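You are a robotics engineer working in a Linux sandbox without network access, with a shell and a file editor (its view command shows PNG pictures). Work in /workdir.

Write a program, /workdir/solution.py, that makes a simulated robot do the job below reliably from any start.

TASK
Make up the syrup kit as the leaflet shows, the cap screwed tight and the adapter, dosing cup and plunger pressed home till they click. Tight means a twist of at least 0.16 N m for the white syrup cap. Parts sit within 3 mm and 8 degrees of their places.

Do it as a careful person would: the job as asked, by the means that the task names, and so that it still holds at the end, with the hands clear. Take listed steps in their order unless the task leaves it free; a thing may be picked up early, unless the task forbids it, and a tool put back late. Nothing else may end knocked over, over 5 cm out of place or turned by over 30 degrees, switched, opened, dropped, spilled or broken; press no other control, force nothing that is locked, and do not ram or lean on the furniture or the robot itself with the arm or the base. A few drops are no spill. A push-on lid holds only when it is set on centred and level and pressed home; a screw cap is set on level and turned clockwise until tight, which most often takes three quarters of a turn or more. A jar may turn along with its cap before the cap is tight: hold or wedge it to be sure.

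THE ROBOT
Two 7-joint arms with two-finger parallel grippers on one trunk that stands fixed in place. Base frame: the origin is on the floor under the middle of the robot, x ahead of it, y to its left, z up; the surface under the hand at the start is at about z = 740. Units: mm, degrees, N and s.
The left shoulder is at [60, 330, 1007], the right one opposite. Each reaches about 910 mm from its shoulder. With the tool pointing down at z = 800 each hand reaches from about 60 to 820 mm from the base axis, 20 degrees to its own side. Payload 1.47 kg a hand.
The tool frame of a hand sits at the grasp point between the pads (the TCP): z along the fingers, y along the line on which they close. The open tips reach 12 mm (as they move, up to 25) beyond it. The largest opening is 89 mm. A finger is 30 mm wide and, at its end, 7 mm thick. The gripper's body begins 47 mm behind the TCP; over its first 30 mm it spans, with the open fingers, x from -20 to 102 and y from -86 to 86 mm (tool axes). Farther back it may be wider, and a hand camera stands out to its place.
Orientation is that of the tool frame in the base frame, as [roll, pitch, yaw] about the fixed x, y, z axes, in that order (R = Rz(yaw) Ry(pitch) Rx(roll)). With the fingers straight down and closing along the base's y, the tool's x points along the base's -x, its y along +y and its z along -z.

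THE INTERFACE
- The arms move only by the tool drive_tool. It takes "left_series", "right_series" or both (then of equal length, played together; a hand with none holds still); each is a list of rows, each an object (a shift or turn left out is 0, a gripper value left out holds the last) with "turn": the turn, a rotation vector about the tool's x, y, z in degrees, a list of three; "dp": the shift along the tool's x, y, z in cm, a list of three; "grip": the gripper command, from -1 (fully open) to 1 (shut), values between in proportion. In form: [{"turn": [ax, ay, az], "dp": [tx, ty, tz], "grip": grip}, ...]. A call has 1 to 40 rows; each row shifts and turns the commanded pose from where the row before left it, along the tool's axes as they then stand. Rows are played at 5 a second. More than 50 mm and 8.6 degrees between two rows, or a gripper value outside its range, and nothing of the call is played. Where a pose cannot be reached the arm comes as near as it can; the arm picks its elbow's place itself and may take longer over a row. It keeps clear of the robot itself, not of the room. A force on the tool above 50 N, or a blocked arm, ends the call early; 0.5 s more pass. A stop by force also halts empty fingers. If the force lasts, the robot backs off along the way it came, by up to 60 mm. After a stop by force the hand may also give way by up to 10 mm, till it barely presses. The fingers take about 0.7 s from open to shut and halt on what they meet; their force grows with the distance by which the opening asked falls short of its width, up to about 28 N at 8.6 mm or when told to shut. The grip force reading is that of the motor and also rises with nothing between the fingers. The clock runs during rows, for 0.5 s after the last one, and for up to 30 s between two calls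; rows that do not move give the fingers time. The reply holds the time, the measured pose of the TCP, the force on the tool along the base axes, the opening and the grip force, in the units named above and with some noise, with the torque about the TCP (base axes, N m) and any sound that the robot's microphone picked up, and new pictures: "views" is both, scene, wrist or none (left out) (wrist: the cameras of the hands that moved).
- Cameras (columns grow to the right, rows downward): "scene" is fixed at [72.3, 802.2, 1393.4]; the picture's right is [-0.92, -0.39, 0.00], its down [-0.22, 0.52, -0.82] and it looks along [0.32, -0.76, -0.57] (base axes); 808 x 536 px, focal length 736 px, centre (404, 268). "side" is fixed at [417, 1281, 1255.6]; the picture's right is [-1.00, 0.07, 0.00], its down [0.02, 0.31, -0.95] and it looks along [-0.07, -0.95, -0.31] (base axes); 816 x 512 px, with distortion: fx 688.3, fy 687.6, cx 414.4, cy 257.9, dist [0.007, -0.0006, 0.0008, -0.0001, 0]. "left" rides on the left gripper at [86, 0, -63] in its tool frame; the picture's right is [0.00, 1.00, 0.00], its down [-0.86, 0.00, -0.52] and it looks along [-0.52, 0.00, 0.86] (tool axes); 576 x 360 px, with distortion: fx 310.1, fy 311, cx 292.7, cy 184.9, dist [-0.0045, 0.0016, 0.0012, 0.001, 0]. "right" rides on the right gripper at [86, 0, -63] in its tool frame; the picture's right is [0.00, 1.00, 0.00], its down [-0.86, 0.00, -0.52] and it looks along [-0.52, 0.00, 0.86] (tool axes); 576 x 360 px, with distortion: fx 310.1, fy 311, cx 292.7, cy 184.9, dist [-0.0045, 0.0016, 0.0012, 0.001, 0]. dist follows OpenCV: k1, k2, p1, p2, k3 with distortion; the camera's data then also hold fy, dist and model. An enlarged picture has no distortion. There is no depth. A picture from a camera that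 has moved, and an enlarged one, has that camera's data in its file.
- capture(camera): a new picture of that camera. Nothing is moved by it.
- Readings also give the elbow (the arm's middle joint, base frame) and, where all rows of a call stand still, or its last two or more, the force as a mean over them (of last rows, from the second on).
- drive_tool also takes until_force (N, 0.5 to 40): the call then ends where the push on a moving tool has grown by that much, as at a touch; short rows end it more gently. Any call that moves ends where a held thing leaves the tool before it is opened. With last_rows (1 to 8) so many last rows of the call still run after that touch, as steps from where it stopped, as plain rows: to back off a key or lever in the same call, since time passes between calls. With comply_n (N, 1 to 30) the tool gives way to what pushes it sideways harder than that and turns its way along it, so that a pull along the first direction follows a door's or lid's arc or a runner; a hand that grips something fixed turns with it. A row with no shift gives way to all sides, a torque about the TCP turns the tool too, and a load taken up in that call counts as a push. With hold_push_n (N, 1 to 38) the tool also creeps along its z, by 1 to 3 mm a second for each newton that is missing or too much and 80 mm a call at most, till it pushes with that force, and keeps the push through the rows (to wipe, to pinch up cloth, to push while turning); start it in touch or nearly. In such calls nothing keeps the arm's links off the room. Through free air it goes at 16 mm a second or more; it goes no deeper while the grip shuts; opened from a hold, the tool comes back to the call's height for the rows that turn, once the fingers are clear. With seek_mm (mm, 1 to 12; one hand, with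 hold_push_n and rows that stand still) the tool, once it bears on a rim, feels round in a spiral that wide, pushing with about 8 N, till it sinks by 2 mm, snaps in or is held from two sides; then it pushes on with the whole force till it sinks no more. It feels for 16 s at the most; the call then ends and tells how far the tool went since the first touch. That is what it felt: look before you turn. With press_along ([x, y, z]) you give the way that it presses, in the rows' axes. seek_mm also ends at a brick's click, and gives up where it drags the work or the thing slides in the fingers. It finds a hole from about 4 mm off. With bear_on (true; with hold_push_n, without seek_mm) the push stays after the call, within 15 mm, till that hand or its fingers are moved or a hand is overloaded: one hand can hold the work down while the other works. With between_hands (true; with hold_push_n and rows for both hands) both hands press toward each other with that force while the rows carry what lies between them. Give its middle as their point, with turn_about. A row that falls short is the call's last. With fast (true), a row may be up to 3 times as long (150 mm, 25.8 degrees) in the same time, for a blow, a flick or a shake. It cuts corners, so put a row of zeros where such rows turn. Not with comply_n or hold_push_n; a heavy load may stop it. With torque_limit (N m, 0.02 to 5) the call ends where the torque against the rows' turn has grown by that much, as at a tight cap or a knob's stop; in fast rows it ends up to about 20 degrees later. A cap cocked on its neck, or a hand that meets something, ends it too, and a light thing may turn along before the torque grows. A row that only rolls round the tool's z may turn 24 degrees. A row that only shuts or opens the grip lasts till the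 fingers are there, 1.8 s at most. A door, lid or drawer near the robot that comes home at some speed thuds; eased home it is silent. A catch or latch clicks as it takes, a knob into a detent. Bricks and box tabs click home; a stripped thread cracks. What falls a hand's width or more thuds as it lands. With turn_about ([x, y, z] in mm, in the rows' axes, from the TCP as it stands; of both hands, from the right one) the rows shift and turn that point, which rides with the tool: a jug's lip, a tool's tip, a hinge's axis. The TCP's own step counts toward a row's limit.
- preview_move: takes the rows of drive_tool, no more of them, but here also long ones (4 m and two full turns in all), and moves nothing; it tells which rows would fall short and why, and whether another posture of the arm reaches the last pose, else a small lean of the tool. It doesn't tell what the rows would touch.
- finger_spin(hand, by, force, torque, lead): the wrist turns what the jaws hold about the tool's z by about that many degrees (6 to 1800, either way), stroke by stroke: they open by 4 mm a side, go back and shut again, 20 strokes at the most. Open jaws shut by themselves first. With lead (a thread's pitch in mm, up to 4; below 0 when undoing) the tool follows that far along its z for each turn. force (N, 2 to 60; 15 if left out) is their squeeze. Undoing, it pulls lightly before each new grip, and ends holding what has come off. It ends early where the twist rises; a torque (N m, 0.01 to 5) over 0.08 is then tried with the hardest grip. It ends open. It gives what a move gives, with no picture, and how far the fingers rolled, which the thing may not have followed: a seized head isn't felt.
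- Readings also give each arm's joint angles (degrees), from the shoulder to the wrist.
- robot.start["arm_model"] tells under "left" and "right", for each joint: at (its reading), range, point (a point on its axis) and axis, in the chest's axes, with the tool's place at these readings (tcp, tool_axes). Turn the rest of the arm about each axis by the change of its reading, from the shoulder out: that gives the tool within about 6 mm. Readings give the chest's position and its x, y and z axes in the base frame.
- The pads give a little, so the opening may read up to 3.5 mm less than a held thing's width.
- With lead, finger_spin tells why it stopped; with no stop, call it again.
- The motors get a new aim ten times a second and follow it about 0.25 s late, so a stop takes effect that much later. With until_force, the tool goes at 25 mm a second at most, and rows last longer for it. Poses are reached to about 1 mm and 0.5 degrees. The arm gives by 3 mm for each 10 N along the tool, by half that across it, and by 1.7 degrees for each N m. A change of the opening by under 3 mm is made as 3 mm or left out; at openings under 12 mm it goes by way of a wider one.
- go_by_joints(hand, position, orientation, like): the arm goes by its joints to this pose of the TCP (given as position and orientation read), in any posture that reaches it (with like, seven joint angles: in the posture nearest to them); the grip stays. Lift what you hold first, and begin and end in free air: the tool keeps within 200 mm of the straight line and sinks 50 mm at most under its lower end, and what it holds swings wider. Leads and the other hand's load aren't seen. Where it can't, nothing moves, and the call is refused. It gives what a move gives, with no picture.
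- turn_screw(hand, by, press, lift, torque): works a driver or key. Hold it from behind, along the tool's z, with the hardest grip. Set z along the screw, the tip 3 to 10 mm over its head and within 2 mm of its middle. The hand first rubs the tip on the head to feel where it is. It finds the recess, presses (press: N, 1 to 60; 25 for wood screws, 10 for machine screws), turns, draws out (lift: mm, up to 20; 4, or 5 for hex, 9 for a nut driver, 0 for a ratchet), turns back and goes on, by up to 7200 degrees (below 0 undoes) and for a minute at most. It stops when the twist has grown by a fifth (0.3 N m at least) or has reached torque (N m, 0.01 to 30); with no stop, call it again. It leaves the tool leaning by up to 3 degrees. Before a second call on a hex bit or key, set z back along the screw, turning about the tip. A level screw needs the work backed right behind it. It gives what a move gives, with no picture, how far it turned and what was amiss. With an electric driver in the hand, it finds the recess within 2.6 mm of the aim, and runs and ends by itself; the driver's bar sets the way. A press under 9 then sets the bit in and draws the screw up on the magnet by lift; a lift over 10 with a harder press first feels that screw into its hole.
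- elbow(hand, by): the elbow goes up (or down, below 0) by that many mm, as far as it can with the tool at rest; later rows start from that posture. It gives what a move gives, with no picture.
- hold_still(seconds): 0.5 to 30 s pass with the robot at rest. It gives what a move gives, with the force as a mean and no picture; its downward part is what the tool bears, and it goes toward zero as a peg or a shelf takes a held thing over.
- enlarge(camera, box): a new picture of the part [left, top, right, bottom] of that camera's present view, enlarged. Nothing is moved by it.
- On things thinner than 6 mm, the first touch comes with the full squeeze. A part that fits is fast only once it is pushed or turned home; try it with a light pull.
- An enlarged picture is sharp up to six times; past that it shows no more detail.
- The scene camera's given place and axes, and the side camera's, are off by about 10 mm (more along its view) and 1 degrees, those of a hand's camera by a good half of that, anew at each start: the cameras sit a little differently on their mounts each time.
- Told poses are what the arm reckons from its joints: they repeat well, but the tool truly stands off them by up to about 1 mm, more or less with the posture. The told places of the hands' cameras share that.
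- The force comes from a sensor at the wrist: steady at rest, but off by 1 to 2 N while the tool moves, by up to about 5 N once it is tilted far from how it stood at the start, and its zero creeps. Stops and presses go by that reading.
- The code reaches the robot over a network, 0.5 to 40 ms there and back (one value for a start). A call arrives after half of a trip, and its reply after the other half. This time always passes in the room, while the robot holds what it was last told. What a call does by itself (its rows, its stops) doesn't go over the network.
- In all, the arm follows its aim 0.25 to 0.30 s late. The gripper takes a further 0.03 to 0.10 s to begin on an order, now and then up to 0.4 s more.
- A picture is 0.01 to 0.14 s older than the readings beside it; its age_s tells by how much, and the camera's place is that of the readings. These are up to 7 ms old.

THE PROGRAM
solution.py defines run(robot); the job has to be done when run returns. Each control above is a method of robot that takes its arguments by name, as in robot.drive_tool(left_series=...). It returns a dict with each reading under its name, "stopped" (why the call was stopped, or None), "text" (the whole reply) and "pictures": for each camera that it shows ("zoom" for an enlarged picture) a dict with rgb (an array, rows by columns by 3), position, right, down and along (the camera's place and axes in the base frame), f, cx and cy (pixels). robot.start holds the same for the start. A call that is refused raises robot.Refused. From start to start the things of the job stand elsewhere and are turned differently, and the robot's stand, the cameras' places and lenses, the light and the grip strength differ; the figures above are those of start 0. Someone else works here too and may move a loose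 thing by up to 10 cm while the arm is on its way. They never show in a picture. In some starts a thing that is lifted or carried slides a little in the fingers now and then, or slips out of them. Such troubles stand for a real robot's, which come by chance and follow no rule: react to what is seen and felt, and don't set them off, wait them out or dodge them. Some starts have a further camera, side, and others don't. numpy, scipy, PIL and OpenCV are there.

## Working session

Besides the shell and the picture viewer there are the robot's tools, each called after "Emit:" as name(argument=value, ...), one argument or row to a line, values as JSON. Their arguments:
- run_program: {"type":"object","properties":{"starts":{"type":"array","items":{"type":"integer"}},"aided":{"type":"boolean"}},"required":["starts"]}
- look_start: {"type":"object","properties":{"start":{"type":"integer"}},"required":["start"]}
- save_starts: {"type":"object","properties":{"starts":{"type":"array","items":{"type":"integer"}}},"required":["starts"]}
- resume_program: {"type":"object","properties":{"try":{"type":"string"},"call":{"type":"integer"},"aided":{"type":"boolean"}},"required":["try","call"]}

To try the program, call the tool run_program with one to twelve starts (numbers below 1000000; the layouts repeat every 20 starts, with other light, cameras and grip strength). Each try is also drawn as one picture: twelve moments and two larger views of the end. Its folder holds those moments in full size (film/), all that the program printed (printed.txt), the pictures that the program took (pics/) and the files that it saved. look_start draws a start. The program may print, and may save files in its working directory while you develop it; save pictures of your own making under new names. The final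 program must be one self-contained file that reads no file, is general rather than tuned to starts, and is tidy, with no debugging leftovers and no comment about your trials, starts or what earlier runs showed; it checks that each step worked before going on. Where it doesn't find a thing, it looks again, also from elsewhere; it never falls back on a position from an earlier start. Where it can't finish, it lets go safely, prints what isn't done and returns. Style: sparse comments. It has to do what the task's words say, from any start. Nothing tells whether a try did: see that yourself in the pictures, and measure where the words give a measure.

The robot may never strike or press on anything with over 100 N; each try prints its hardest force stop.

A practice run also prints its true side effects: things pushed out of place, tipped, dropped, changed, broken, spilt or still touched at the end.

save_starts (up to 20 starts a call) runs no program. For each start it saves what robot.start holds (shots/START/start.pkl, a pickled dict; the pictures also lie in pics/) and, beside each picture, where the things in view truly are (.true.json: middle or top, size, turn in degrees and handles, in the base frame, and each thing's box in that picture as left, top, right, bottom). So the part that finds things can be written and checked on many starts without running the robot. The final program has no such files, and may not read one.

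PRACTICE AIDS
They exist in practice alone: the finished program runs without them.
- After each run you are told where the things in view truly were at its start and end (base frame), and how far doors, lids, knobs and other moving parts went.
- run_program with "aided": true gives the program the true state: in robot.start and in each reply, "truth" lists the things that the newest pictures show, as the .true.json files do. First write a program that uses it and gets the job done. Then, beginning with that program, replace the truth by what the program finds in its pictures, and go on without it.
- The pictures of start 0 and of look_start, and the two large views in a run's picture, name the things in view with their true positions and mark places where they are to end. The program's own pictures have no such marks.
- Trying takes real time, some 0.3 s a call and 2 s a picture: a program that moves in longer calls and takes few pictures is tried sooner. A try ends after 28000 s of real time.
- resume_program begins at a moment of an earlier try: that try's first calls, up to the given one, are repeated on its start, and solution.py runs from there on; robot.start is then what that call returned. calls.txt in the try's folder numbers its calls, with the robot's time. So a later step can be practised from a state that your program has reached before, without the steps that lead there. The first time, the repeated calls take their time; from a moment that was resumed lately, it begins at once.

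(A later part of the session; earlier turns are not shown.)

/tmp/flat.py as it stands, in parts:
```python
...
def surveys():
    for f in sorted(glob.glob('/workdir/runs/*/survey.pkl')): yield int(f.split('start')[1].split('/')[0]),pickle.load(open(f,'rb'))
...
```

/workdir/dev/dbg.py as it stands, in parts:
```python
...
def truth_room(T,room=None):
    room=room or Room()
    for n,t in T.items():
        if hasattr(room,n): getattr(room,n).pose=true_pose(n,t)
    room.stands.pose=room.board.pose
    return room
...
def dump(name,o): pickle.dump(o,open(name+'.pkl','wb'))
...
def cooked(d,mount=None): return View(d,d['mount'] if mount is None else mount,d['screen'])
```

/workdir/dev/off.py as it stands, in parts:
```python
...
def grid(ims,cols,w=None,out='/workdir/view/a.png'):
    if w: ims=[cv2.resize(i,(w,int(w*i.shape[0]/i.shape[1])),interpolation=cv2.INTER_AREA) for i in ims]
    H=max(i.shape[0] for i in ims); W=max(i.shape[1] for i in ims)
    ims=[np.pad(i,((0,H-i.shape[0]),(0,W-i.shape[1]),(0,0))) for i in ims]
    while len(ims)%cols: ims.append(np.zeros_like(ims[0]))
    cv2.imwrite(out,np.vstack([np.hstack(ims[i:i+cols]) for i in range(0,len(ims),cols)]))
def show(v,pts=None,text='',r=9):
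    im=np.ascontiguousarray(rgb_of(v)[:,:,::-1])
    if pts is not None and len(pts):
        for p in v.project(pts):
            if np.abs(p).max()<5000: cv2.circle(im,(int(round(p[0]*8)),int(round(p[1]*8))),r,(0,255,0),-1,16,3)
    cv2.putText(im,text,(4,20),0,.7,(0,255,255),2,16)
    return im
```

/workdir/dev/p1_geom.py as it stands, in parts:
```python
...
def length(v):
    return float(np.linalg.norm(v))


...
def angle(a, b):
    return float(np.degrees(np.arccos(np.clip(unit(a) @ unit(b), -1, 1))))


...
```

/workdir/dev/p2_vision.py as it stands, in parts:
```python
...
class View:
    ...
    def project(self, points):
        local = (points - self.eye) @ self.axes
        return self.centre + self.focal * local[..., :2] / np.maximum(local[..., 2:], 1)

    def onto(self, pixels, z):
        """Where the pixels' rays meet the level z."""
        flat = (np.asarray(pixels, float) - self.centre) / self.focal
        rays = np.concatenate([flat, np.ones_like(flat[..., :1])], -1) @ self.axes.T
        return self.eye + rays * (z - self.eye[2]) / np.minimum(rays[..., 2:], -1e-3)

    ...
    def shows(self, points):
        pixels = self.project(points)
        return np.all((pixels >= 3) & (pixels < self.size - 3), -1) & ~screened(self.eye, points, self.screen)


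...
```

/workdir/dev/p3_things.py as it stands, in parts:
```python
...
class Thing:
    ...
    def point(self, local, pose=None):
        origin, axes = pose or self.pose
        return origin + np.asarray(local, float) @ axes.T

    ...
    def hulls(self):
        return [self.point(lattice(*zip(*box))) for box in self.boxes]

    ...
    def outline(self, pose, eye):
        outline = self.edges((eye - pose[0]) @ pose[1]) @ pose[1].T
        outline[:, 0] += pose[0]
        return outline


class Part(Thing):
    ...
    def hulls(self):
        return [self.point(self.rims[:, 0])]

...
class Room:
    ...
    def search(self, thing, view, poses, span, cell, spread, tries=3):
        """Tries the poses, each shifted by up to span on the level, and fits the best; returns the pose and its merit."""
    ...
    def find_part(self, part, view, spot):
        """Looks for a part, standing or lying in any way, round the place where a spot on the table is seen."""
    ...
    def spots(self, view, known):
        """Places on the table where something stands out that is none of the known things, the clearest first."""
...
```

```bash
cd /workdir; cat dev/p3_things.py
```

```text
# ---------------------------------------------------------------- the things on the table

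class Thing:
    """Something of known shape, made of boxes, with an outline to know it by. Its pose is None till it is found."""

    def __init__(self, name, marks, boxes):
        self.name, self.marks, self.boxes, self.pose = name, marks, boxes, None

    def point(self, local, pose=None):
        origin, axes = pose or self.pose
        return origin + np.asarray(local, float) @ axes.T

    def distance(self, points):
        local = (points - self.pose[0]) @ self.pose[1]
        return np.min([box_distance(local, *box) for box in self.boxes], 0)

    def hulls(self):
        return [self.point(lattice(*zip(*box))) for box in self.boxes]

    def edges(self, eye):
        return self.marks

    def likeness(self, pose, view):
        return 1.0

    def outline(self, pose, eye):
        outline = self.edges((eye - pose[0]) @ pose[1]) @ pose[1].T
        outline[:, 0] += pose[0]
        return outline


class Part(Thing):
    """A round part. Its origin is the middle of its top; profile and marks are rows of a radius and a depth below that."""

    def __init__(self, name, profile, marks, tint, width, grasp):
        super().__init__(name, marks, None)
        self.radii, self.depths = np.array(profile, float).T
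        self.height, self.radius = self.depths[-1], self.radii.max()
        self.tint, self.width, self.grasp = np.array(tint), width, grasp
        bends = np.abs(np.diff(np.degrees(np.arctan2(np.diff(self.radii), np.diff(self.depths)))))
        rims = [corner for corner, bend in zip(profile, [90, *bends, 90]) if bend > 35]
        self.rims = np.vstack([ring(-d * UP, r, int(np.clip(3.5 * r, 10, 56))) for r, d in rims + marks])

    def distance(self, points):
        local = (points - self.pose[0]) @ self.pose[1]
        flat = np.stack([np.hypot(local[..., 0], local[..., 1]), -local[..., 2]], -1)
        return np.min([box_distance(flat, (-99, d0), (max(r0, r1), d1)) for r0, r1, d0, d1 in self.stages()], 0)

    def stages(self):
        return [s for s in zip(self.radii, self.radii[1:], self.depths, self.depths[1:]) if s[3] > s[2]]

    def hulls(self):
        return [self.point(self.rims[:, 0])]

    def spheres(self):
        """Rows of x, y, z and radius that roughly fill the part."""
        depths = np.linspace(min(self.height / 2, 8), self.height - min(self.height / 2, 8), int(self.height / 10))
        return np.column_stack([-np.outer(depths, UP), np.interp(depths, self.depths, self.radii) + 2])

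    def drop(self, axis):
        """How far the origin lies above the lowest point when the part leans along axis."""
        return float(np.max(self.depths * axis[2] + self.radii * np.hypot(axis[0], axis[1])))

    def likeness(self, pose, view):
        """How well the colour at that pose agrees with the part's own."""
        depths = np.linspace(0.5, self.height / 2, 5)
        inside = np.vstack([ring(-d * UP, 0.7 * np.interp(d, self.depths, self.radii), 12)[:, 0] for d in depths])
        points = self.point(inside, pose)
        if view.shows(points).sum() < 5:
            return 0.0
        misses = np.linalg.norm(chroma(sample(view.shade, view.project(points[view.shows(points)]))) - self.tint, axis=-1)
        return float(np.clip(1.7 - np.percentile(misses, 30) / 0.35, 0, 1))

    def edges(self, eye):
        pieces = [self.rims]
        for r0, r1, d0, d1 in self.stages():
            cosine = (r0 - (r1 - r0) / (d1 - d0) * (eye[2] + d0)) / max(np.hypot(eye[0], eye[1]), 1e-6)
            for side in (1, -1) if abs(cosine) < 1 and d1 - d0 > 2.2 else ():
                outward = heading(azimuth(eye) + side * np.degrees(np.arccos(cosine)))
                pieces.append(line(r0 * outward - d0 * UP, r1 * outward - d1 * UP, int((d1 - d0) / 1.8) + 1))
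        outline = np.vstack(pieces)
        path = outline[:, :1] + np.geomspace(0.3, 100, 36)[:, None] * unit(eye - outline[:, :1])
        girth = np.interp(-path[..., 2], self.depths, self.radii, 0, 0)
        return outline[~(np.hypot(path[..., 0], path[..., 1]) < girth - 0.08).any(1)]


class Room:
    BIG_HOLE, SMALL_HOLE, PLUNGER_STAND = [-22.05, 0, 0], [34.07, 0, 0], [-39, -175, 80]

    def __init__(self):
        self.wall = -545.0
        self.board = Thing('board', rectangle((-150, -330), (150, 330), 8), [((-150, -330, -8), (150, 330, 0))])
        self.stands = Thing('stands', None, [((-55, y - 16, 0), (-23, y + 16, 26)) for y in (-175, -128)])
        self.holder = Thing('holder', np.vstack([rectangle((-52.07, -28), (52.07, 28), 4), ring(self.BIG_HOLE, 20.65, 48),
                                                 ring(self.SMALL_HOLE, 8.18, 24)]), [((-52, -28, -36), (52, 28, 0))])
        self.leaflet = Thing('leaflet', np.vstack([rectangle((38, 15), (165, 85), 5), ring([73, 50, 0], 24, 30)]),
                             [((-215, -10, -120), (215, 300, 3))])
        self.bottle = Part('bottle', [(12.47, 0), (12.47, 18), (15.5, 22), (18.3, 27), (19.7, 32), (20, 36), (20, 94)],
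                           [(9.35, 0)], (0.25, -0.1), 24.8, 16)
        self.adapter = Part('adapter', [(12.05, 0), (12.05, 2), (9, 2), (9, 12.5)], [(2.13, 0)], (-0.5, -0.05), 23.9, 4)
        self.cap = Part('cap', [(15, 0), (15.9, 0.9), (15.9, 20)], [], (0, 0), 30.8, 12)
        self.cup = Part('cup', [(18.05, 0), (18.05, 21)], [], (0, 0), 34.8, 10)
        self.barrel = Part('barrel', [(13, 0), (13, 2), (7.6, 2), (7.6, 66.5), (5.2, 69), (2, 69), (2, 76)],
                           [(5.6, 0)], (0, 0), 14.2, 0)
        self.plunger = Part('plunger', [(9.05, 0), (9.05, 2), (5.2, 2), (5.2, 80)], [], (0.35, 0.65), 17.5, 8)
        self.parts = [self.bottle, self.adapter, self.cap, self.cup, self.barrel, self.plunger]

    def things(self, ignore=()):
        things = [self.board, self.stands, self.holder, self.leaflet, *self.parts]
        return [thing for thing in things if thing.pose and thing not in ignore]

    def distance(self, points, ignore=()):
        """To the table, the wall on the right, the robot's stand and the things found so far."""
        bounds = [points[..., 2] - TABLE_Z, points[..., 1] - self.wall, box_distance(points, (-300, -420, 0), (130, 420, 880))]
        return np.min(bounds + [thing.distance(points) for thing in self.things(ignore)], 0)

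    def level(self, point):
        """The height of the board or the table under a point."""
        return BOARD_Z if self.board.distance(np.array([point[0], point[1], BOARD_Z - 1])) < 0 else TABLE_Z

    def seen(self, thing):
        """A function that gives what a view shows of the thing's outline at a pose."""
        def outline_at(pose, view):
            outline = thing.outline(pose, view.eye)
            outline = outline[view.shows(outline[:, 0])]
            path = outline[:, :1] + np.geomspace(1.5, 200, 24)[:, None] * unit(view.eye - outline[:, :1])
            for other in self.things([thing, self.board, self.leaflet]):
                clear = (other.distance(path) > -0.3).all(1)
                outline, path = outline[clear], path[clear]
            return outline
        return outline_at

    def search(self, thing, view, poses, span, cell, spread, tries=3):
        """Tries the poses, each shifted by up to span on the level, and fits the best; returns the pose and its merit."""
        outline_at = self.seen(thing)
        outlines = [thing.outline(pose, view.eye) if span > 60 else outline_at(pose, view) for pose in poses]
        choices = [(pose, outline) for pose, outline in zip(poses, outlines) if len(outline) >= 12]
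        if not choices:
            return None, 0.0
        middle = np.vstack([outline[:, 0] for _, outline in choices]).mean(0)
        found = scan(view, [outline for _, outline in choices], (middle, np.eye(3)), span, cell)
        results = []
        for i in np.argsort([-score for score, _ in found])[:tries]:
            pose = choices[i][0]
            pose, support = fit(outline_at, (pose[0] + found[i][1], pose[1]), [view], spread, 2.5 * cell)
            shown = len(outline_at(pose, view)) / len(thing.outline(pose, view.eye))
            results.append((pose, support * min(1.0, shown / 0.5) * thing.likeness(pose, view)))
        return max(results, key=lambda result: result[1])

    def find_flat(self, thing, view):
        """Looks for the board, the holder or the leaflet anywhere in a wide picture."""
        middle, yaws, slope, cell = {
            self.board: ([470, 0, BOARD_Z], np.arange(-14, 15, 2), 0, 5.0),
            self.holder: ([470, 0, HOLDER_Z], np.arange(0, 360, 6), 0, 2.5),
            self.leaflet: ([700, 0, TABLE_Z], np.arange(-125, -54, 3), 62, 2.5)}[thing]
        poses = [(np.array(middle, float), rot([0, 0, yaw]) @ rot([slope, 0, 0])) for yaw in yaws]
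        return self.search(thing, view, poses, 400, cell, [9, 9, 4, 0.5, 0.5, 4], 5)

    def find_part(self, part, view, spot):
        """Looks for a part, standing or lying in any way, round the place where a spot on the table is seen."""
        size, poses = np.hypot(part.height / 2, part.radius), []
        level = HOLDER_Z if self.holder.distance(spot + 20 * UP) < -4 else self.level(spot)
        for lean in (0, 17, 34, 60, 86, 180):
            for yaw in np.linspace(0, 360, int(1.5 * size * np.sin(np.radians(lean))) + 1, endpoint=False):
                axis = rot([0, 0, yaw]) @ rot([0, lean, 0]) @ UP
                middle = view.onto(view.project(spot), level + part.drop(axis) - axis[2] * part.height / 2)
                poses.append((middle + axis * part.height / 2, upright(axis)))
        return self.search(part, view, poses, 14 + 0.5 * size, 1.0, [5, 5, 3, 8, 8, 0], 4)

    def spots(self, view, known):
        """Places on the table where something stands out that is none of the known things, the clearest first."""
        ground = cv2.medianBlur(np.clip(view.shade * 45, 0, 255).astype(np.uint8), 55) / np.float32(45)
        change = blur(view.shade, 1.2) - blur(ground, 1.2)
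        light = change.mean(-1)
        odd = np.linalg.norm(chroma(change), axis=-1) + 0.25 * np.maximum(light, 0) + 0.3 * np.maximum(-light - 0.35, 0)
        places = view.onto(np.stack(np.meshgrid(*map(np.arange, view.size)), -1), BOARD_Z + 8)
        free = ((places[..., 0] > 205) & (places[..., 0] < 850) & (np.abs(places[..., 1]) < 540)).astype(np.uint8)
        for hull in [hull for thing in known for hull in thing.hulls()]:
            if ((hull - view.eye) @ view.axes[:, 2]).min() > 20:
                cv2.fillConvexPoly(free, cv2.convexHull(view.project(hull).astype(np.int32)), 0)
        for *centre, radius in view.screen:
            cv2.circle(free, view.project(np.array(centre)).astype(int).tolist(), int(1.4 * radius * view.scale(centre)), 0, -1)
        odd = cv2.morphologyEx(np.minimum(odd, 0.4) * cv2.erode(free, np.ones((5, 5))), cv2.MORPH_OPEN, np.ones((4, 4)))
        odd = blur(odd, 4)
        peaks = (odd == ndimage.maximum_filter(odd, 17)) & (odd > 0.03)
        return places[peaks][np.argsort(-odd[peaks])]
```

```bash
cd /workdir; cat dev/p4_arm.py
```

```text
# ---------------------------------------------------------------- moving

class Arm:
    def __init__(self, robot, hand, room):
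        self.robot, self.hand, self.room = robot, hand, room
        self.chain = Chain(robot.start, hand)
        self.mount = np.zeros(6)
        self.reply = robot.start
        self.aim = self.pose
        self.load = np.zeros((0, 4))
        self.other = None
        centres, radii = self.chain.spheres(self.joints, gripper_spheres(FULL_OPENING))
        room.wall = min(room.wall, (centres[0, :, 1] - radii).min() - 15)

    def reading(self, name):
        return np.array(self.reply[f'{self.hand}_{name}'], float)

    @property
    def pose(self):
        return self.reading('position'), Rotation.from_euler('xyz', self.reading('orientation'), degrees=True).as_matrix()

    @property
    def joints(self):
        return self.reading('joint angles')

    @property
    def opening(self):
        return float(self.reading('width'))

    def call(self, control, **arguments):
        self.reply = self.other.reply = getattr(self.robot, control)(**arguments)
        if self.reply['stopped'] or length(self.pose[0] - self.aim[0]) > 1.5:
            self.aim = self.pose
        return self.reply

    def play(self, rows, **options):
        return self.call('drive_tool', **{self.hand + '_series': rows}, **options)

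    def move(self, position, rotation=None, step=25.0, turn=8.0, **options):
        """A straight move. Returns whether something stopped it."""
        goal = np.array(position, float), self.aim[1] if rotation is None else rotation
        shift, spin = goal[0] - self.aim[0], rotvec(self.aim[1].T @ goal[1])
        count = int(np.clip(np.ceil(max(length(shift) / step, length(spin) / turn)), 1, 40))
        rows = [{'dp': (shift @ blend(self.aim, goal, i / count)[1] / count / 10).tolist(),
                 'turn': (spin / count).tolist()} for i in range(count)]
        self.aim = goal
        return bool(self.play(rows, **options)['stopped'])

    def shift(self, by, **options):
        return self.move(self.aim[0] + by, **options)

    def grip(self, opening):
        self.play([{'grip': float(np.clip(1 - 2 * opening / FULL_OPENING, -1, 1))}])
        return self.opening

    def rest(self, seconds=0.5):
        """Lets the arm come to rest; returns the mean force."""
        self.call('hold_still', seconds=seconds)
        return self.reading('force')

    def screen(self, pose=None):
        """Spheres, in the base frame, for the fingers and what they hold."""
        position, R = pose or self.pose
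        spheres = gripper_spheres(self.opening)
        spheres = np.vstack([spheres[spheres[:, 0] < 20], self.load])
        return np.column_stack([position + spheres[:, :3] @ R.T, spheres[:, 3]])

    def pixels(self, points, pose=None):
        """Where points lie in the camera's full picture, and how deep."""
        position, R = pose or self.pose
        axes = R @ CAMERA_AXES
        local = (np.atleast_2d(points) - position - R @ CAMERA_PLACE - axes @ self.mount[:3]) @ axes @ rot(self.mount[3:])
        depth = np.maximum(local[:, 2:], 1)
        return CAMERA_CENTRE + CAMERA_FOCAL * local[:, :2] / depth, depth

    def picture(self):
        return View(self.robot.capture(camera=self.hand)['pictures'][self.hand], self.mount, self.screen())

    def close_up(self, points, margin):
        """An enlarged picture that takes in the points, with a margin (mm) around them."""
        pixels, depth = self.pixels(points)
        half = np.ptp(pixels, axis=0) / 2 + CAMERA_FOCAL * margin / depth.min()
        half = CAMERA_SIZE * np.clip((half / CAMERA_SIZE).max(), 1 / 12, 0.48)
        middle = np.clip((pixels.min(0) + pixels.max(0)) / 2, half, CAMERA_SIZE - half)
        box = [int(round(v)) for v in (*(middle - half), *(middle + half))]
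        return View(self.robot.enlarge(camera=self.hand, box=box)['pictures']['zoom'], self.mount, self.screen())

    def clearance(self, joints, opening=None, ignore=(), load=None):
        """For each posture, the least gap to the room and the other arm."""
        hand = np.vstack([gripper_spheres(self.opening if opening is None else opening), self.load if load is None else load])
        centres, radii = self.chain.spheres(joints, hand)
        gaps = self.room.distance(centres, ignore) - radii - np.where(radii > 30, 12, 0)
        if self.other not in ignore:
            others, sizes = self.other.chain.spheres(self.other.joints, gripper_spheres(self.other.opening))
            big, large = radii > 8.5, sizes > 8.5
            between = np.linalg.norm(centres[:, big, None] - others[0, large], axis=-1) - sizes[large]
            gaps[:, big] = np.minimum(gaps[:, big], between.min(-1) - radii[big] - 25)
        return gaps.min(1)

    def postures(self, positions, rotations):
        """Elbow-up postures for a batch of poses, and which of them are reached."""
        positions = np.atleast_2d(positions)
        rotations = np.broadcast_to(rotations, (len(positions), 3, 3))
        way = positions - 200 * rotations[:, :, 2] - self.chain.points[0]
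        bearing = np.degrees(np.arctan2(way[:, 1], way[:, 0]))
        yaw = np.degrees(np.arctan2(-rotations[:, 0, 1], rotations[:, 1, 1])) + 180
        joints, reached = np.tile([0.0, 0, 0, 110, 0, 65, 0], (len(positions), 1)), np.zeros(len(positions), bool)
        joints[:, 0] = -self.chain.side * bearing
        joints[:, 6] = (self.chain.side * (yaw - bearing) + 180) % 360 - 180
        for wrist in (0, 70, -70):
            left = np.flatnonzero(~reached & (np.linalg.norm(way, axis=1) < 780))
            if len(left):
                found, good = self.chain.inverse(positions[left], rotations[left], joints[left] + [0, 0, 0, 0, wrist, 0, 0])
                good &= (np.abs(found[:, 4]) < 120) & (found[:, 5] > -50) & (found[:, 5] < 130) & (found[:, 3] > 25)
                joints[left[good]], reached[left[good]] = found[good], True
        return joints, reached

    def route(self, goal):
        """Postures that lead to the goal, as low as they can while keeping clear of things."""
        here = self.joints
        seeds = np.linspace(here, goal, int(np.abs(goal - here)[:6].max() / 35) + 2)
        tcp, tool = self.chain.forward(seeds)[:2]
        ways = [[goal]] if len(seeds) == 2 else []
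        for rise, back in ((0, 0), (50, 0), (120, 30), (200, 80), (280, 140)):
            lifted = tcp + back * unit((self.chain.points[0] - tcp) * [1, 1, 0])
            lifted[:, 2] = np.maximum(tcp[:, 2], max(tcp[[0, -1], 2].min() + rise, tcp[[0, -1], 2].max() if rise else 0))
            vias, reached = self.chain.inverse(lifted, tool, seeds)
            needed = reached & (np.linalg.norm(lifted - tcp, axis=1) > 15)
            ways.append([via if lift else seed for i, (via, seed, lift) in enumerate(zip(vias, seeds, needed))
                         if lift or 0 < i < len(seeds) - 1] + [goal])
        ways += [[np.append(via, roll), goal] for via in (RAISED, PARKED) for roll in (here[6], goal[6])]
        ends = self.clearance(np.array([here, goal])) - 2
        for margin in (30, 12):
            for way in ways:
                path = np.vstack([np.linspace(a, b, int(np.abs(b - a).max() / 3) + 2) for a, b in zip([here] + way, way)])
                gone = np.linalg.norm(self.chain.forward(path)[0][:, None] - tcp[[0, -1]], axis=-1)
                if (self.clearance(path) >= np.minimum(margin, (ends + np.maximum(gone - 60, 0) / 10).min(1))).all():
                    return way
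        raise Trouble(f'no free way for the {self.hand} arm')

    def travel(self, goal, pose=None):
        """Goes by the joints to a posture; pose is the exact pose that the posture stands for."""
        for via in self.route(goal):
            start, count = self.joints, int(np.abs(via - self.joints)[:6].max() / 50) + 1
            for i in range(1, count + 1):
                joints = start + (via - start) * i / count
                exact = pose and via is goal and i == count
                self.step_to(joints, pose if exact else tuple(v[0] for v in self.chain.forward(joints)[:2]))

    def step_to(self, joints, pose):
        before, self.aim = self.aim, pose
        try:
            stopped = self.call('go_by_joints', hand=self.hand, position=pose[0].tolist(), like=joints.tolist(),
                                orientation=Rotation.from_matrix(pose[1]).as_euler('xyz', degrees=True).tolist())['stopped']
        except self.robot.Refused:
            self.aim = before
            stopped = np.abs(joints - self.joints).max() > 120 or self.move(*pose)
        if stopped or length(self.pose[0] - pose[0]) > 6:
            raise Trouble(f'the {self.hand} arm did not get to its goal')

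    def go(self, position, rotation):
        joints, reached = self.postures(position, rotation)
        if not reached[0]:
            raise Trouble(f'a pose is out of the {self.hand} arm\'s reach')
        self.travel(joints[0], (position, rotation))

    def park(self):
        if np.abs(self.joints[:6] - PARKED).max() > 8:
            self.travel(np.append(PARKED, np.clip(self.joints[6], -150, 150)))


def viewpoint(target, yaw, tilt, distance, aside=(0, 0)):
    """The tool's pose from which its camera sees the target at that distance."""
    R = downward(yaw, tilt)
    return target - distance * R @ CAMERA_AXES @ unit([*aside, 1]) - R @ CAMERA_PLACE, R
```

```bash
cd /workdir; cat dev/dbg.py dev/off.py dev/c1.py; cat /tmp/flat.py
```

```text
import pickle, os, time
np.set_printoptions(precision=2, suppress=True, linewidth=170)
_call=Arm.call
VERB=[False]
def _logged(self, control, **a):
    r=_call(self,control,**a); h=self.hand
    extra=[l for l in r['text'].split('\n') if not l.startswith(('time','left_','right_','chest','left joints','right joints','stops so far'))]
    extra=[e.replace('the force on the tool changed by as much as was asked','FORCE').replace('stopped in row','stop').replace(' hand)',')').split('; the commanded')[0] for e in extra]
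    if VERB[0] or extra: print('    ',h[0],control[:5],'t',r['time'],r[h+'_position'],'F',r[h+'_force'],'Tz',r[h+'_torque'][2],'w',r[h+'_width'],*extra)
    return r
Arm.call=_logged
KNOWN={}
def truth(r):
    KNOWN.update({t['name'].split()[-1]:t for t in r.get('truth',[])}); return dict(KNOWN)
def true_pose(n,t):
    c=np.array(t['centre'],float); R=rot([0,0,t['yaw']])@rot([t['tilt'],0,0])
    if n=='board': return np.r_[c[:2],748],rot([0,0,t['yaw']+90])
    if n=='holder': return c+18*R[:,2],R
    if n=='leaflet':
        Z=rot([0,0,t['yaw']]); return c*[1,1,0]+[0,0,740]+Z@[0,-96,0],Z@rot([62,0,0])
    return c+R[:,2]*t['size'][2]/2,upright(R[:,2])
def truth_room(T,room=None):
    room=room or Room()
    for n,t in T.items():
        if hasattr(room,n): getattr(room,n).pose=true_pose(n,t)
    room.stands.pose=room.board.pose
    return room
def arms_for(robot,room):
    L,R=Arm(robot,'left',room),Arm(robot,'right',room); L.other,R.other=R,L
    return L,R
def dump(name,o): pickle.dump(o,open(name+'.pkl','wb'))
def rgb_of(v): return np.clip(np.exp(v.shade)-9.5,0,255).astype('u1')
def raw(v): return dict(rgb=rgb_of(v),position=v.told[0],right=v.told[1][:,0],down=v.told[1][:,1],along=v.told[1][:,2],f=v.focal[0],fy=v.focal[1],cx=v.centre[0]+.5,cy=v.centre[1]+.5,screen=v.screen,mount=np.r_[(v.eye-v.told[0])@v.told[1],rotvec(v.told[1].T@v.axes)])
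def cooked(d,mount=None): return View(d,d['mount'] if mount is None else mount,d['screen'])
import glob,sys,json,os
for f in sorted(glob.glob('/workdir/dev/p[0-9]*.py'))+['/workdir/dev/dbg.py']: exec(compile(open(f).read(),f,'exec'))
class Rb:
    def __init__(s,st): s.start=st
def shot(s):
    T={}
    for f in glob.glob(f'/workdir/shots/{s}/pics/*.true.json'):
        for t in json.load(open(f))['things']: T[t['name'].split()[-1]]=t
    return pickle.load(open(f'/workdir/shots/{s}/start.pkl','rb')),T
def grid(ims,cols,w=None,out='/workdir/view/a.png'):
    if w: ims=[cv2.resize(i,(w,int(w*i.shape[0]/i.shape[1])),interpolation=cv2.INTER_AREA) for i in ims]
    H=max(i.shape[0] for i in ims); W=max(i.shape[1] for i in ims)
    ims=[np.pad(i,((0,H-i.shape[0]),(0,W-i.shape[1]),(0,0))) for i in ims]
    while len(ims)%cols: ims.append(np.zeros_like(ims[0]))
    cv2.imwrite(out,np.vstack([np.hstack(ims[i:i+cols]) for i in range(0,len(ims),cols)]))
def show(v,pts=None,text='',r=9):
    im=np.ascontiguousarray(rgb_of(v)[:,:,::-1])
    if pts is not None and len(pts):
        for p in v.project(pts):
            if np.abs(p).max()<5000: cv2.circle(im,(int(round(p[0]*8)),int(round(p[1]*8))),r,(0,255,0),-1,16,3)
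    cv2.putText(im,text,(4,20),0,.7,(0,255,255),2,16)
    return im
def run(robot):
    T=truth(robot.start); room=Room(); L,R=arms_for(robot,room); out=[]
    for a in sorted((L,R),key=lambda a:-abs(a.pose[0][1])): a.park()
    for a in (L,R):
        for x,y,yaw,tilt in((340,200,180,22),(540,160,0,38)):
            Rm=downward(yaw,tilt); a.go(np.array([x,y*a.chain.side,1200])-Rm@CAMERA_PLACE,Rm); a.rest()
            r=robot.capture(camera=a.hand); T=truth(r); v=View(r['pictures'][a.hand],a.mount,a.screen()); z={}
            tr_=truth_room(T)
            for p in tr_.parts+[tr_.holder]:
                if p.pose is None: continue
                c=np.vstack(p.hulls()); m=c.mean(0)
                if v.shows(c).all() and (p is tr_.holder or (m[1]*a.chain.side>-20 and (m[0]<470 if yaw else m[0]>400))): z[p.name]=raw(a.close_up(c,12) if p is tr_.holder else a.close_up(m,62 if p.height>50 else 40))
            out.append(dict(hand=a.hand,wide=raw(v),zoom=z))
        a.park()
    dump('survey',dict(views=out,T=T))
exec(open('/workdir/dev/off.py').read())
def surveys():
    for f in sorted(glob.glob('/workdir/runs/*/survey.pkl')): yield int(f.split('start')[1].split('/')[0]),pickle.load(open(f,'rb'))
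if __name__=='__main__':
  for s,d in surveys():
    TR=truth_room(d['T']); line_=[]; t0=time.time()
    for n in('board','holder','leaflet'):
        line_.append('| '+n[0])
        for v in d['views']:
            room=Room(); th=getattr(room,n); pose,m=room.find_flat(th,cooked(v['wide'])); tp=getattr(TR,n).pose
            line_.append('%.2f/%3.0f/%2.0f'%(m,min(length(pose[0]-tp[0]),999),min(length(rotvec(pose[1]@tp[1].T)),99)))
    print(s,*line_,round(time.time()-t0))
```

```bash
cd /workdir; cat dev/old/x_common.py; ls runs | tail -30; ls shots; nproc; ls view
```

```text
LIGHT=[1,1,1]
def inward(o): return o[0],o[1],-o[2]
def holder_outline(c,yaw):
    e=heading(yaw); n=np.cross(UP,e); L,W=52.07,28.0
    return join(inward(ring(c-22.05*e,UP,20.65)),inward(ring(c+34.07*e,UP,8.18,36)),*[line(c+s*W*n-.9*L*e,c+s*W*n+.9*L*e,s*n,20) for s in(1,-1)],*[line(c+s*L*e-.9*W*n,c+s*L*e+.9*W*n,s*e,12) for s in(1,-1)])
def find_holder(v,c,yaw,span=12):
    G=lattice(np.arange(-span,span+.1,1.5),np.arange(-span,span+.1,1.5),[0]); o=holder_outline(c,yaw)
    sc=match(v,(o[0]+G[:,None],o[1],o[2]),LIGHT,1.5)
    x,h=fit_outline(lambda x,v:holder_outline(x[:3],x[3]),np.r_[c+G[sc.argmax()],yaw],[v],LIGHT,5,(3,1.5,.7))
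    return x[:3],x[3],support(h)
def calib(arm,room,base):
    H=room.things['holder']; top=H.centre+[0,0,18]; yaw=azimuth(H.axes[:,0]); views=[]; obs=[]
    for dy,tilt,dist,off in ((-130,0,260,(0,0)),(-50,15,230,(.3,0)),(30,5,300,(-.3,-.1)),(130,20,230,(0,-.15))):
        goto(arm,*cam_pose(top,base+dy,tilt,dist,off)); arm.rest(); v=arm.close_up(H.outline(),10); views.append(v)
        c,y,s=find_holder(v,top,yaw); obs.append(v.project(holder_outline(c,y)[0][::6]))
    x0=np.r_[np.zeros(6),top,yaw]
    def res(x):
        arm.mount[:]=x[:6]; P=holder_outline(x[6:9],x[9])[0][::6]
        return np.concatenate([(v.project(P)-o).ravel()/v.scale(top) for v,o in zip(views,obs)]+[(x-x0)/np.r_[[5]*3,[.6]*3,5,5,1,3]])
    r=least_squares(res,x0); arm.mount[:]=r.x[:6]; print('mount',r.x,np.std(r.fun))
LAST=[]
TOPS={'adapter':(12.05,[-1,1,.3],0),'cap':(15.8,LIGHT,0),'bottle':(9.35,[1,.3,0],1),'cup':(18.05,LIGHT,0),'plunger':(9.05,[1,0,1],0),'barrel':(13,LIGHT,0)}
def find_top(arm,name,c,span=5,axis=UP,tilt=.01):
    r,tint,inw=TOPS[name]; c=np.array(c,float)
    v=arm.close_up(ring(c,axis,r)[0],span+4); LAST[:]=[v]; f=inward if inw else (lambda o:o); u,w=across(axis)
    G=lattice(np.arange(-span,span+.1,.8),np.arange(-span,span+.1,.8),[-2,0,2])+c
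    sc=match(v,f(ring(G,np.tile(axis,(len(G),1)),r)),tint,.8)
    ax=lambda x:unit(axis+np.radians(x[3])*u+np.radians(x[4])*w)
    x,h=fit_outline(lambda x,v:f(ring(x[:3],ax(x),r)),np.r_[G[sc.argmax()],0,0],[v],tint,[5,5,5,tilt,tilt],(1.5,.7,.4))
    if tilt<1: print('   top',name,x[:3],'sup',round(support(h),2),'moved',x[:3]-c)
    return x[:3],ax(x)
def pick(arm,name,top,yaw,depth,width,force=0):
    R=downward(yaw); goto(arm,top+[0,0,85],R); arm.grip(width+16); arm.rest()
    top,_=find_top(arm,name,top,8)
    p=top+UP*(finger_reach(width)-depth)
    arm.move(p+[0,0,depth+6]); arm.move(p,until_force=5); arm.grip(0 if not force else width-force); print('  gripped',arm.opening,arm.reading('finger_force'),arm.pose[0]-p)
    held=(top-arm.pose[0])@arm.pose[1]
    arm.shift([0,0,30]); print('  weight',arm.rest())
    return inhand(arm,name,held)
def inhand(arm,name,held):
    p,R=arm.pose; c,a=find_top(arm,name,p+R@held,3,UP,5); h=(c-p)@R; dump('held_%s_%d'%(name,arm.reply['time']),dict(view=raw(LAST[0]),mount=arm.mount.copy(),pose=(p,R),held=held)); return held*[1,0,1]
def tr(robot,*names):
    T=truth(robot.capture(camera='scene'))
    if names: print('   TRUE',*[(n,T[n]['centre'],T[n]['yaw'],T[n]['tilt']) for n in names if n in T],'rel',(T['cap']['yaw']-T['bottle']['yaw'])%360 if 'cap' in T and 'bottle' in T else '')
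    return T
def best_posture(arm,P,Rs,opening,ignore,load=None):
    out=[]
    for w in(0,70,-70):
        q,ok=arm.postures(P,Rs,wrist=w); g=np.where(ok,arm.clearance(q,opening,ignore,load),-99)
        out+=[(min(g[i],25)-abs(q[i,4])/30,g[i],i,q[i]) for i in range(len(q))]
    return sorted(out,key=lambda o:-o[0])
def bear(a,force,spot,give=.2):
    out=unit((a.pose[0]-a.chain.points[0])*[1,1,0]); F=a.reading('force')
    slide=(spot-a.pose[0]+.15*F)*[1,1,0]-out*give*(force-max(F[2],0))
    a.play([{'dp':(slide@a.pose[1]/30).tolist()}]*3+[{}]*2,hold_push_n=force,bear_on=True)
    print('   off',a.pose[0]-spot)
def resync(a):
    a.travel(a.joints,a.pose)
004_start12
005_start12
006_start12
007_start12
008_start12
009_start12
010_start12
011_start12
012_start12
013_start12
014_start12
015_start12
016_start12
017_start12
018_start12
019_start12
020_start12
021_start12
022_start20
022_start21
023_start22
023_start23
023_start24
023_start25
023_start26
023_start28
023_start30
023_start31
023_start34
023_start38
0
1
10
11
12
13
14
15
16
17
18
19
2
3
4
5
6
7
8
9
2
a.png
m_scene_0.png
m_scene_1.png
m_scene_2.png
m_scene_3.png
```

View /workdir/start0/pics/000_scene.png

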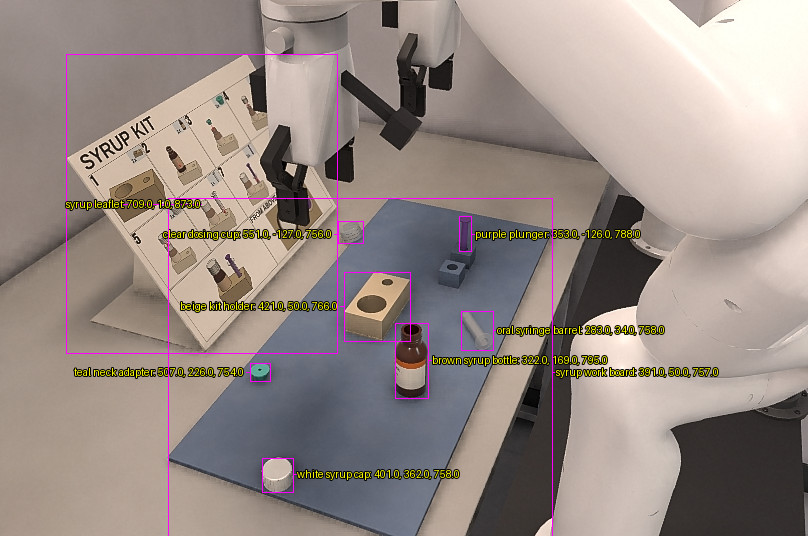

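```bash
cd /workdir; cat > /tmp/sp.py <<'EOF'
exec(open('/tmp/flat.py').read().split("if __name__")[0])
ims=[]
want=[int(a) for a in sys.argv[1:]]
for s,d in surveys():
    TR=truth_room(d['T']); t0=time.time(); out=[]
    best={p.name:[] for p in TR.parts}; nf=[]
    for v in d['views']:
        V=cooked(v['wide']); known=[TR.holder,TR.leaflet,TR.stands]
        S=TR.spots(V,known); f=0; px=V.project(S)
        hit=np.zeros(len(S),bool)
        for p in TR.parts:
            if p.pose is None: continue
            h=p.hulls()[0]
            if not V.shows(h).mean()>.6: best[p.name].append('.'); continue
            hull=cv2.convexHull(V.project(h).astype(np.float32))
            dist=np.array([cv2.pointPolygonTest(hull,tuple(map(float,q)),True) for q in px])
            k=np.flatnonzero(dist>-8); hit[k]=True
            best[p.name].append(str(k[0]) if len(k) else 'X')
        nf.append((~hit).sum())
        if s in want:
            im=show(V,S[hit],str(s),24)
            for q in px[~hit]: cv2.circle(im,q.astype(int).tolist(),4,(0,0,255),1)
            ims.append(im)
    print(s,*[n[:3]+':'+','.join(b) for n,b in best.items()],'false',*nf,round(time.time()-t0,1))
if ims: grid(ims,2 if len(ims)==4 else 4,None if len(ims)==4 else 480)
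EOF
python3 /tmp/sp.py 22 25 28
```

```text
20 bot:3,.,.,. ada:1,0,.,X cap:4,.,.,. cup:10,6,14,9 bar:9,.,8,. plu:0,.,X,. false 13 12 21 20 0.3
21 bot:0,0,0,1 ada:1,2,1,0 cap:2,.,8,. cup:.,.,2,2 bar:5,4,.,6 plu:.,.,X,. false 11 8 19 18 0.2
22 bot:.,.,.,0 ada:1,1,2,1 cap:0,.,0,2 cup:.,.,.,7 bar:.,.,8,10 plu:.,.,1,12 false 29 17 41 19 0.2
25 bot:0,0,0,0 ada:X,4,10,1 cap:2,3,2,2 cup:12,.,8,7 bar:13,6,9,5 plu:3,2,26,X false 30 9 26 19 0.2
26 bot:0,0,.,0 ada:2,1,0,2 cap:1,.,1,3 cup:.,.,4,8 bar:.,.,10,7 plu:.,.,5,1 false 28 20 28 15 0.2
28 bot:0,.,0,. ada:2,.,.,. cap:.,0,.,. cup:14,.,8,. bar:27,X,3,26 plu:5,.,X,0 false 31 20 33 30 0.2
30 bot:0,.,0,. ada:.,.,2,0 cap:2,0,3,1 cup:.,.,7,5 bar:8,5,16,2 plu:.,.,5,. false 11 11 20 17 0.2
31 bot:0,1,.,0 ada:2,0,1,. cap:9,7,.,7 cup:.,.,8,. bar:.,5,14,14 plu:.,.,X,6 false 21 14 24 29 0.2
34 bot:0,.,0,. ada:2,0,.,. cap:3,1,.,. cup:6,3,6,7 bar:7,8,22,8 plu:1,2,8,X false 26 16 34 36 0.2
38 bot:0,.,.,. ada:2,0,0,0 cap:3,2,1,1 cup:5,4,4,. bar:9,13,X,7 plu:1,.,X,. false 23 20 36 28 0.2
```

View /workdir/view/a.png

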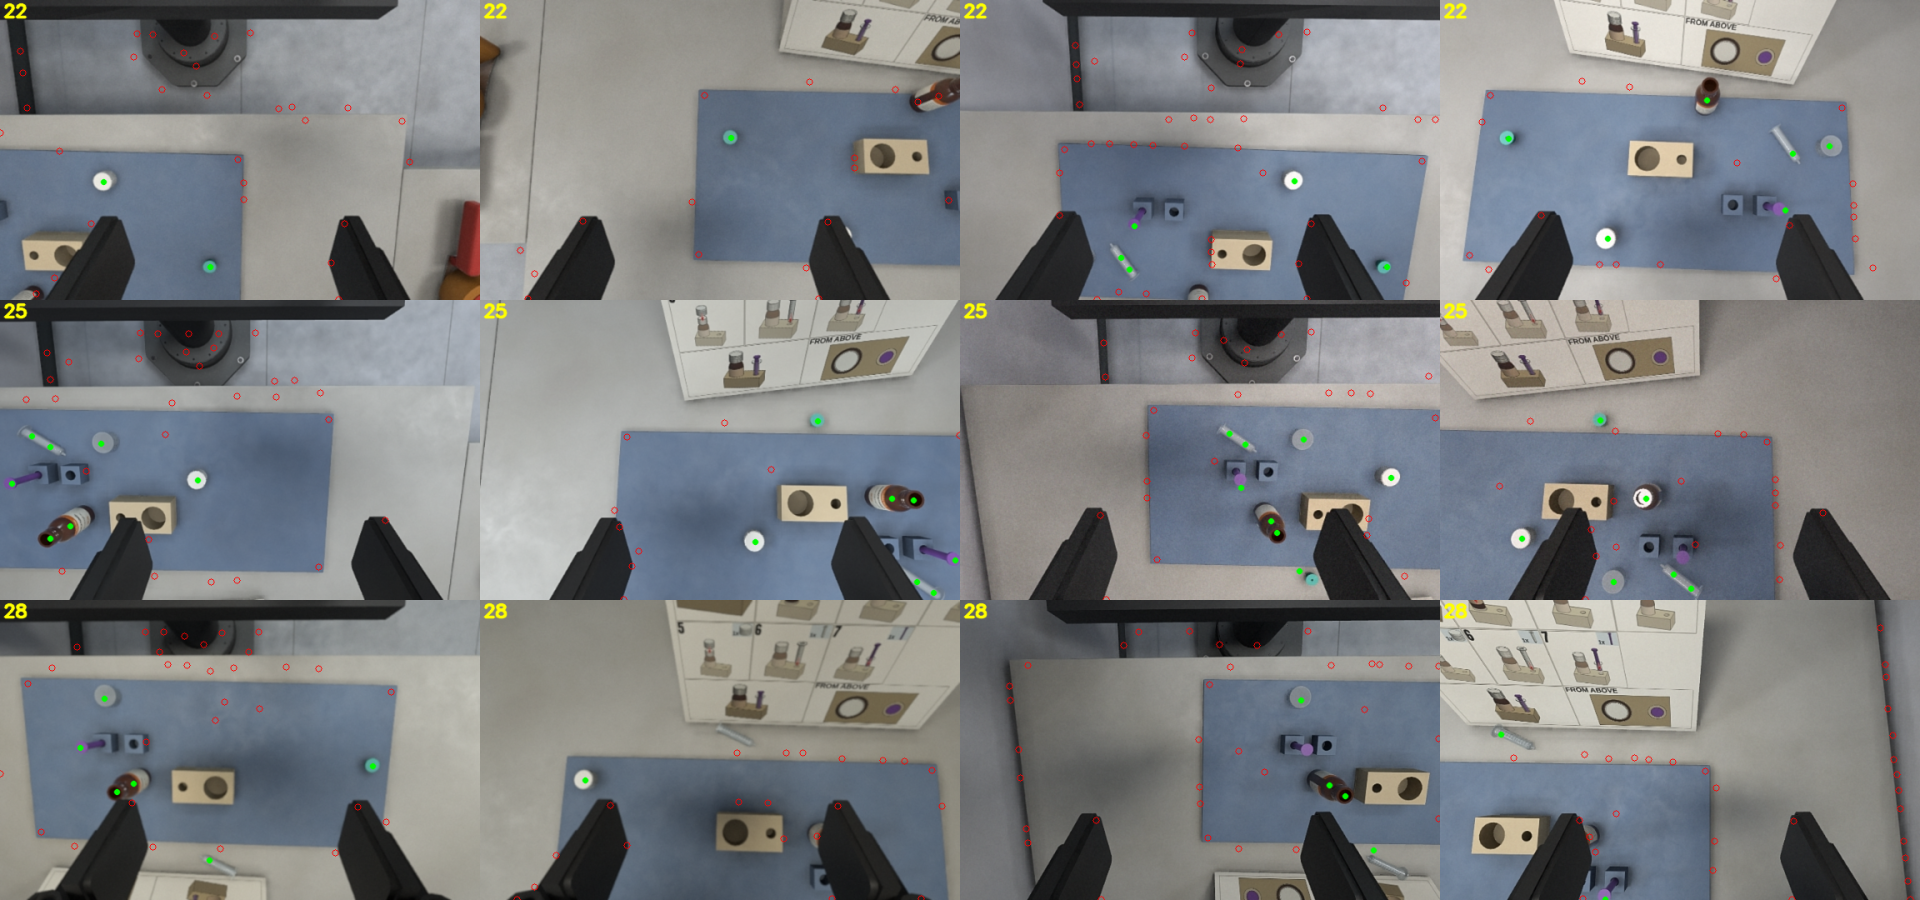

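```bash
cd /workdir; cat > /tmp/fp.py <<'EOF'
exec(open('/tmp/flat.py').read().split("if __name__")[0])
from multiprocessing import Pool
cv2.setNumThreads(1)
def one(a):
    s,d=a; TR=truth_room(d['T']); lines=[]; ims=[]
    # calibrate on the true holder (stands in for the real calibration)
    for v in d['views']:
        if 'holder' not in v['zoom']: continue
        room=Room(); V=cooked(v['zoom']['holder']); pose,m=room.search(room.holder,V,[TR.holder.pose],25,1.5,[5,5,.1,.1,.1,3],1)
        v['off']=pose[0]-TR.holder.pose[0]
    rng=np.random.default_rng(s)
    for v in d['views']:
        for n,z in v['zoom'].items():
            if n=='holder': continue
            off=v.get('off',next((w['off'] for w in d['views'] if 'off' in w),np.zeros(3)))
            room=Room()
            for k in('board','holder','leaflet','stands'): getattr(room,k).pose=getattr(TR,k).pose
            z=dict(z); z['position']=z['position']-off; V=cooked(z); tp=getattr(TR,n); mid=tp.point([0,0,-tp.height/2]); spot=V.onto(V.project(mid),756)+np.r_[rng.normal(0,4,2),0]
            t0=time.time(); res=[room.find_part(p,V,spot) for p in room.parts]; k=[p.name for p in room.parts].index(n)
            pose=res[k][0]; ms=[r[1] for r in res]
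            lines.append('%d %-7s '%(s,n)+' '.join('%.2f'%m+'*'*(i==k) for i,m in enumerate(ms))+'  err %.1f %.0f'%(length(pose[0]-tp.pose[0]),angle(pose[1][:,2],tp.pose[1][:,2]))+' t%.1f'%(time.time()-t0)+(' WRONG' if np.argmax(ms)!=k else ''))
            ims.append((n,show(V,room.parts[k].outline(pose,V.eye)[:,0],'%d %.2f'%(s,ms[k]))))
    return lines,ims
if __name__=='__main__':
    S=[x for x in surveys() if len(sys.argv)<2 or str(x[0]) in sys.argv[1:]]
    with Pool(2) as P: out=P.map(one,S,1)
    L=[l for o in out for l in o[0]]
    print('\n'.join(sorted((l for l in L if ' plunger' not in l),key=lambda l:l.split()[1])))
    pickle.dump([i for o in out for i in o[1]],open('/tmp/ims.pkl','wb'))
EOF
export OMP_NUM_THREADS=1 OPENBLAS_NUM_THREADS=1; time python3 /tmp/fp.py
```

```text
20 adapter 0.30 0.99* 0.26 0.45 0.12 0.00  err 15.4 0 t2.5
21 adapter 0.30 0.96* 0.31 0.36 0.27 0.00  err 2.1 6 t2.6
21 adapter 0.31 0.84* 0.24 0.32 0.23 0.00  err 1.5 4 t2.5
22 adapter 0.17 1.00* 0.30 0.33 0.28 0.00  err 5.1 8 t2.4
25 adapter 0.33 0.75* 0.27 0.38 0.00 0.00  err 7.2 1 t2.6
25 adapter 0.35 0.71* 0.29 0.43 0.07 0.00  err 3.1 2 t2.4
26 adapter 0.38 0.50* 0.30 0.39 0.50 0.00  err 29.0 30 t2.0
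26 adapter 0.12 0.79* 0.25 0.31 0.18 0.00  err 2.2 3 t2.1
28 adapter 0.15 0.68* 0.27 0.43 0.03 0.00  err 4.6 1 t2.1
30 adapter 0.17 0.85* 0.31 0.32 0.27 0.00  err 1.7 2 t1.8
30 adapter 0.28 0.81* 0.23 0.34 0.04 0.00  err 2.5 2 t1.8
31 adapter 0.16 0.75* 0.27 0.34 0.11 0.00  err 9.6 1 t1.9
31 adapter 0.18 0.82* 0.29 0.35 0.06 0.00  err 4.2 1 t1.7
34 adapter 0.13 0.89* 0.28 0.34 0.07 0.00  err 4.0 8 t2.3
38 adapter 0.28 0.74* 0.34 0.34 0.34 0.00  err 10.5 45 t2.3
20 barrel  0.17 0.11 0.27 0.36 0.36* 0.00  err 4.7 1 t2.5
21 barrel  0.31 0.11 0.48 0.28 0.34* 0.00  err 75.7 153 t2.6 WRONG
22 barrel  0.20 0.13 0.26 0.33 0.41* 0.00  err 30.5 28 t2.6
25 barrel  0.16 0.25 0.32 0.32 0.31* 0.00  err 63.7 36 t2.4 WRONG
26 barrel  0.30 0.27 0.48 0.60 0.53* 0.00  err 7.6 2 t1.9 WRONG
28 barrel  0.34 0.10 0.34 0.41 0.57* 0.00  err 73.4 170 t1.9
30 barrel  0.31 0.11 0.36 0.28 0.35* 0.00  err 1.8 5 t2.2 WRONG
31 barrel  0.21 0.13 0.36 0.49 0.31* 0.00  err 3.6 1 t2.4 WRONG
34 barrel  0.32 0.09 0.28 0.35 0.48* 0.00  err 2.5 0 t2.4
38 barrel  0.18 0.15 0.35 0.35 0.45* 0.00  err 4.8 1 t2.3
20 bottle  0.79* 0.10 0.41 0.63 0.54 0.00  err 3.4 1 t2.5
21 bottle  0.71* 0.09 0.44 0.41 0.55 0.00  err 2.1 1 t2.5
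22 bottle  0.56* 0.00 0.16 0.37 0.08 0.00  err 5.5 0 t2.6
25 bottle  0.72* 0.10 0.59 0.49 0.64 0.00  err 2.3 2 t2.5
26 bottle  0.39* 0.34 0.25 0.31 0.16 0.00  err 26.2 18 t2.4
28 bottle  0.56* 0.00 0.04 0.42 0.14 0.00  err 3.2 1 t2.2
28 bottle  0.62* 0.03 0.45 0.50 0.00 0.00  err 3.3 1 t1.9
30 bottle  0.72* 0.00 0.46 0.42 0.58 0.00  err 1.7 2 t1.8
31 bottle  0.90* 0.07 0.55 0.45 0.55 0.00  err 4.7 1 t1.9
34 bottle  0.51* 0.10 0.79 0.46 0.37 0.00  err 95.6 177 t2.3 WRONG
38 bottle  0.70* 0.00 0.36 0.30 0.52 0.00  err 94.3 178 t2.4
20 cap     0.45 0.05 0.62* 0.42 0.37 0.00  err 22.5 180 t2.8
21 cap     0.37 0.02 0.74* 0.54 0.43 0.00  err 2.6 12 t2.4
22 cap     0.51 0.06 0.76* 0.51 0.34 0.00  err 22.6 179 t2.5
22 cap     0.43 0.05 0.79* 0.53 0.33 0.00  err 3.2 1 t2.5
25 cap     0.51 0.08 0.80* 0.52 0.36 0.00  err 22.5 180 t2.5
25 cap     0.34 0.07 0.68* 0.44 0.39 0.00  err 8.1 1 t2.6
26 cap     0.36 0.06 0.57* 0.63 0.38 0.00  err 2.5 3 t2.2 WRONG
28 cap     0.27 0.10 0.54* 0.52 0.31 0.00  err 7.0 3 t2.0
30 cap     0.46 0.04 0.63* 0.54 0.25 0.00  err 9.2 1 t1.8
31 cap     0.50 0.06 0.79* 0.59 0.43 0.00  err 5.4 7 t2.0
34 cap     0.40 0.05 0.78* 0.56 0.37 0.00  err 13.7 179 t2.4
38 cap     0.42 0.06 0.57* 0.52 0.30 0.00  err 17.5 178 t2.3
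20 cup     0.46 0.14 0.54 0.58* 0.32 0.00  err 9.3 25 t2.7
22 cup     0.34 0.15 0.40 0.75* 0.38 0.00  err 8.0 32 t2.5
25 cup     0.46 0.15 0.54 0.71* 0.40 0.00  err 6.6 1 t2.5
28 cup     0.40 0.17 0.47 0.63* 0.41 0.00  err 6.7 17 t1.8
30 cup     0.34 0.07 0.49 0.69* 0.36 0.00  err 1.7 1 t1.7
31 cup     0.30 0.16 0.53 0.59* 0.48 0.00  err 24.6 179 t2.2
34 cup     0.24 0.07 0.36 0.72* 0.28 0.00  err 5.6 18 t2.2
34 cup     0.20 0.12 0.38 0.93* 0.30 0.00  err 15.5 179 t2.3
38 cup     0.39 0.17 0.41 0.64* 0.39 0.00  err 7.8 31 t2.4
38 cup     0.38 0.11 0.37 0.69* 0.34 0.00  err 3.6 17 t2.2
real	1m24.583s
user	2m41.201s
sys	0m0.352s
```

```bash
cd /workdir; cat > /tmp/sh.py <<'EOF'
exec(open('/workdir/dev/off.py').read())
I=pickle.load(open('/tmp/ims.pkl','rb'))
def crop(i,f):
    h,w=i.shape[:2]; c=i[:,(w-h)//2:(w+h)//2].copy(); c[:24,:130]=i[:24,:130]; return c
grid([crop(i,1) for n,i in I if n in sys.argv[1:]],5,360)
EOF
python3 /tmp/sh.py barrel cup
```

```text
(no output)
```

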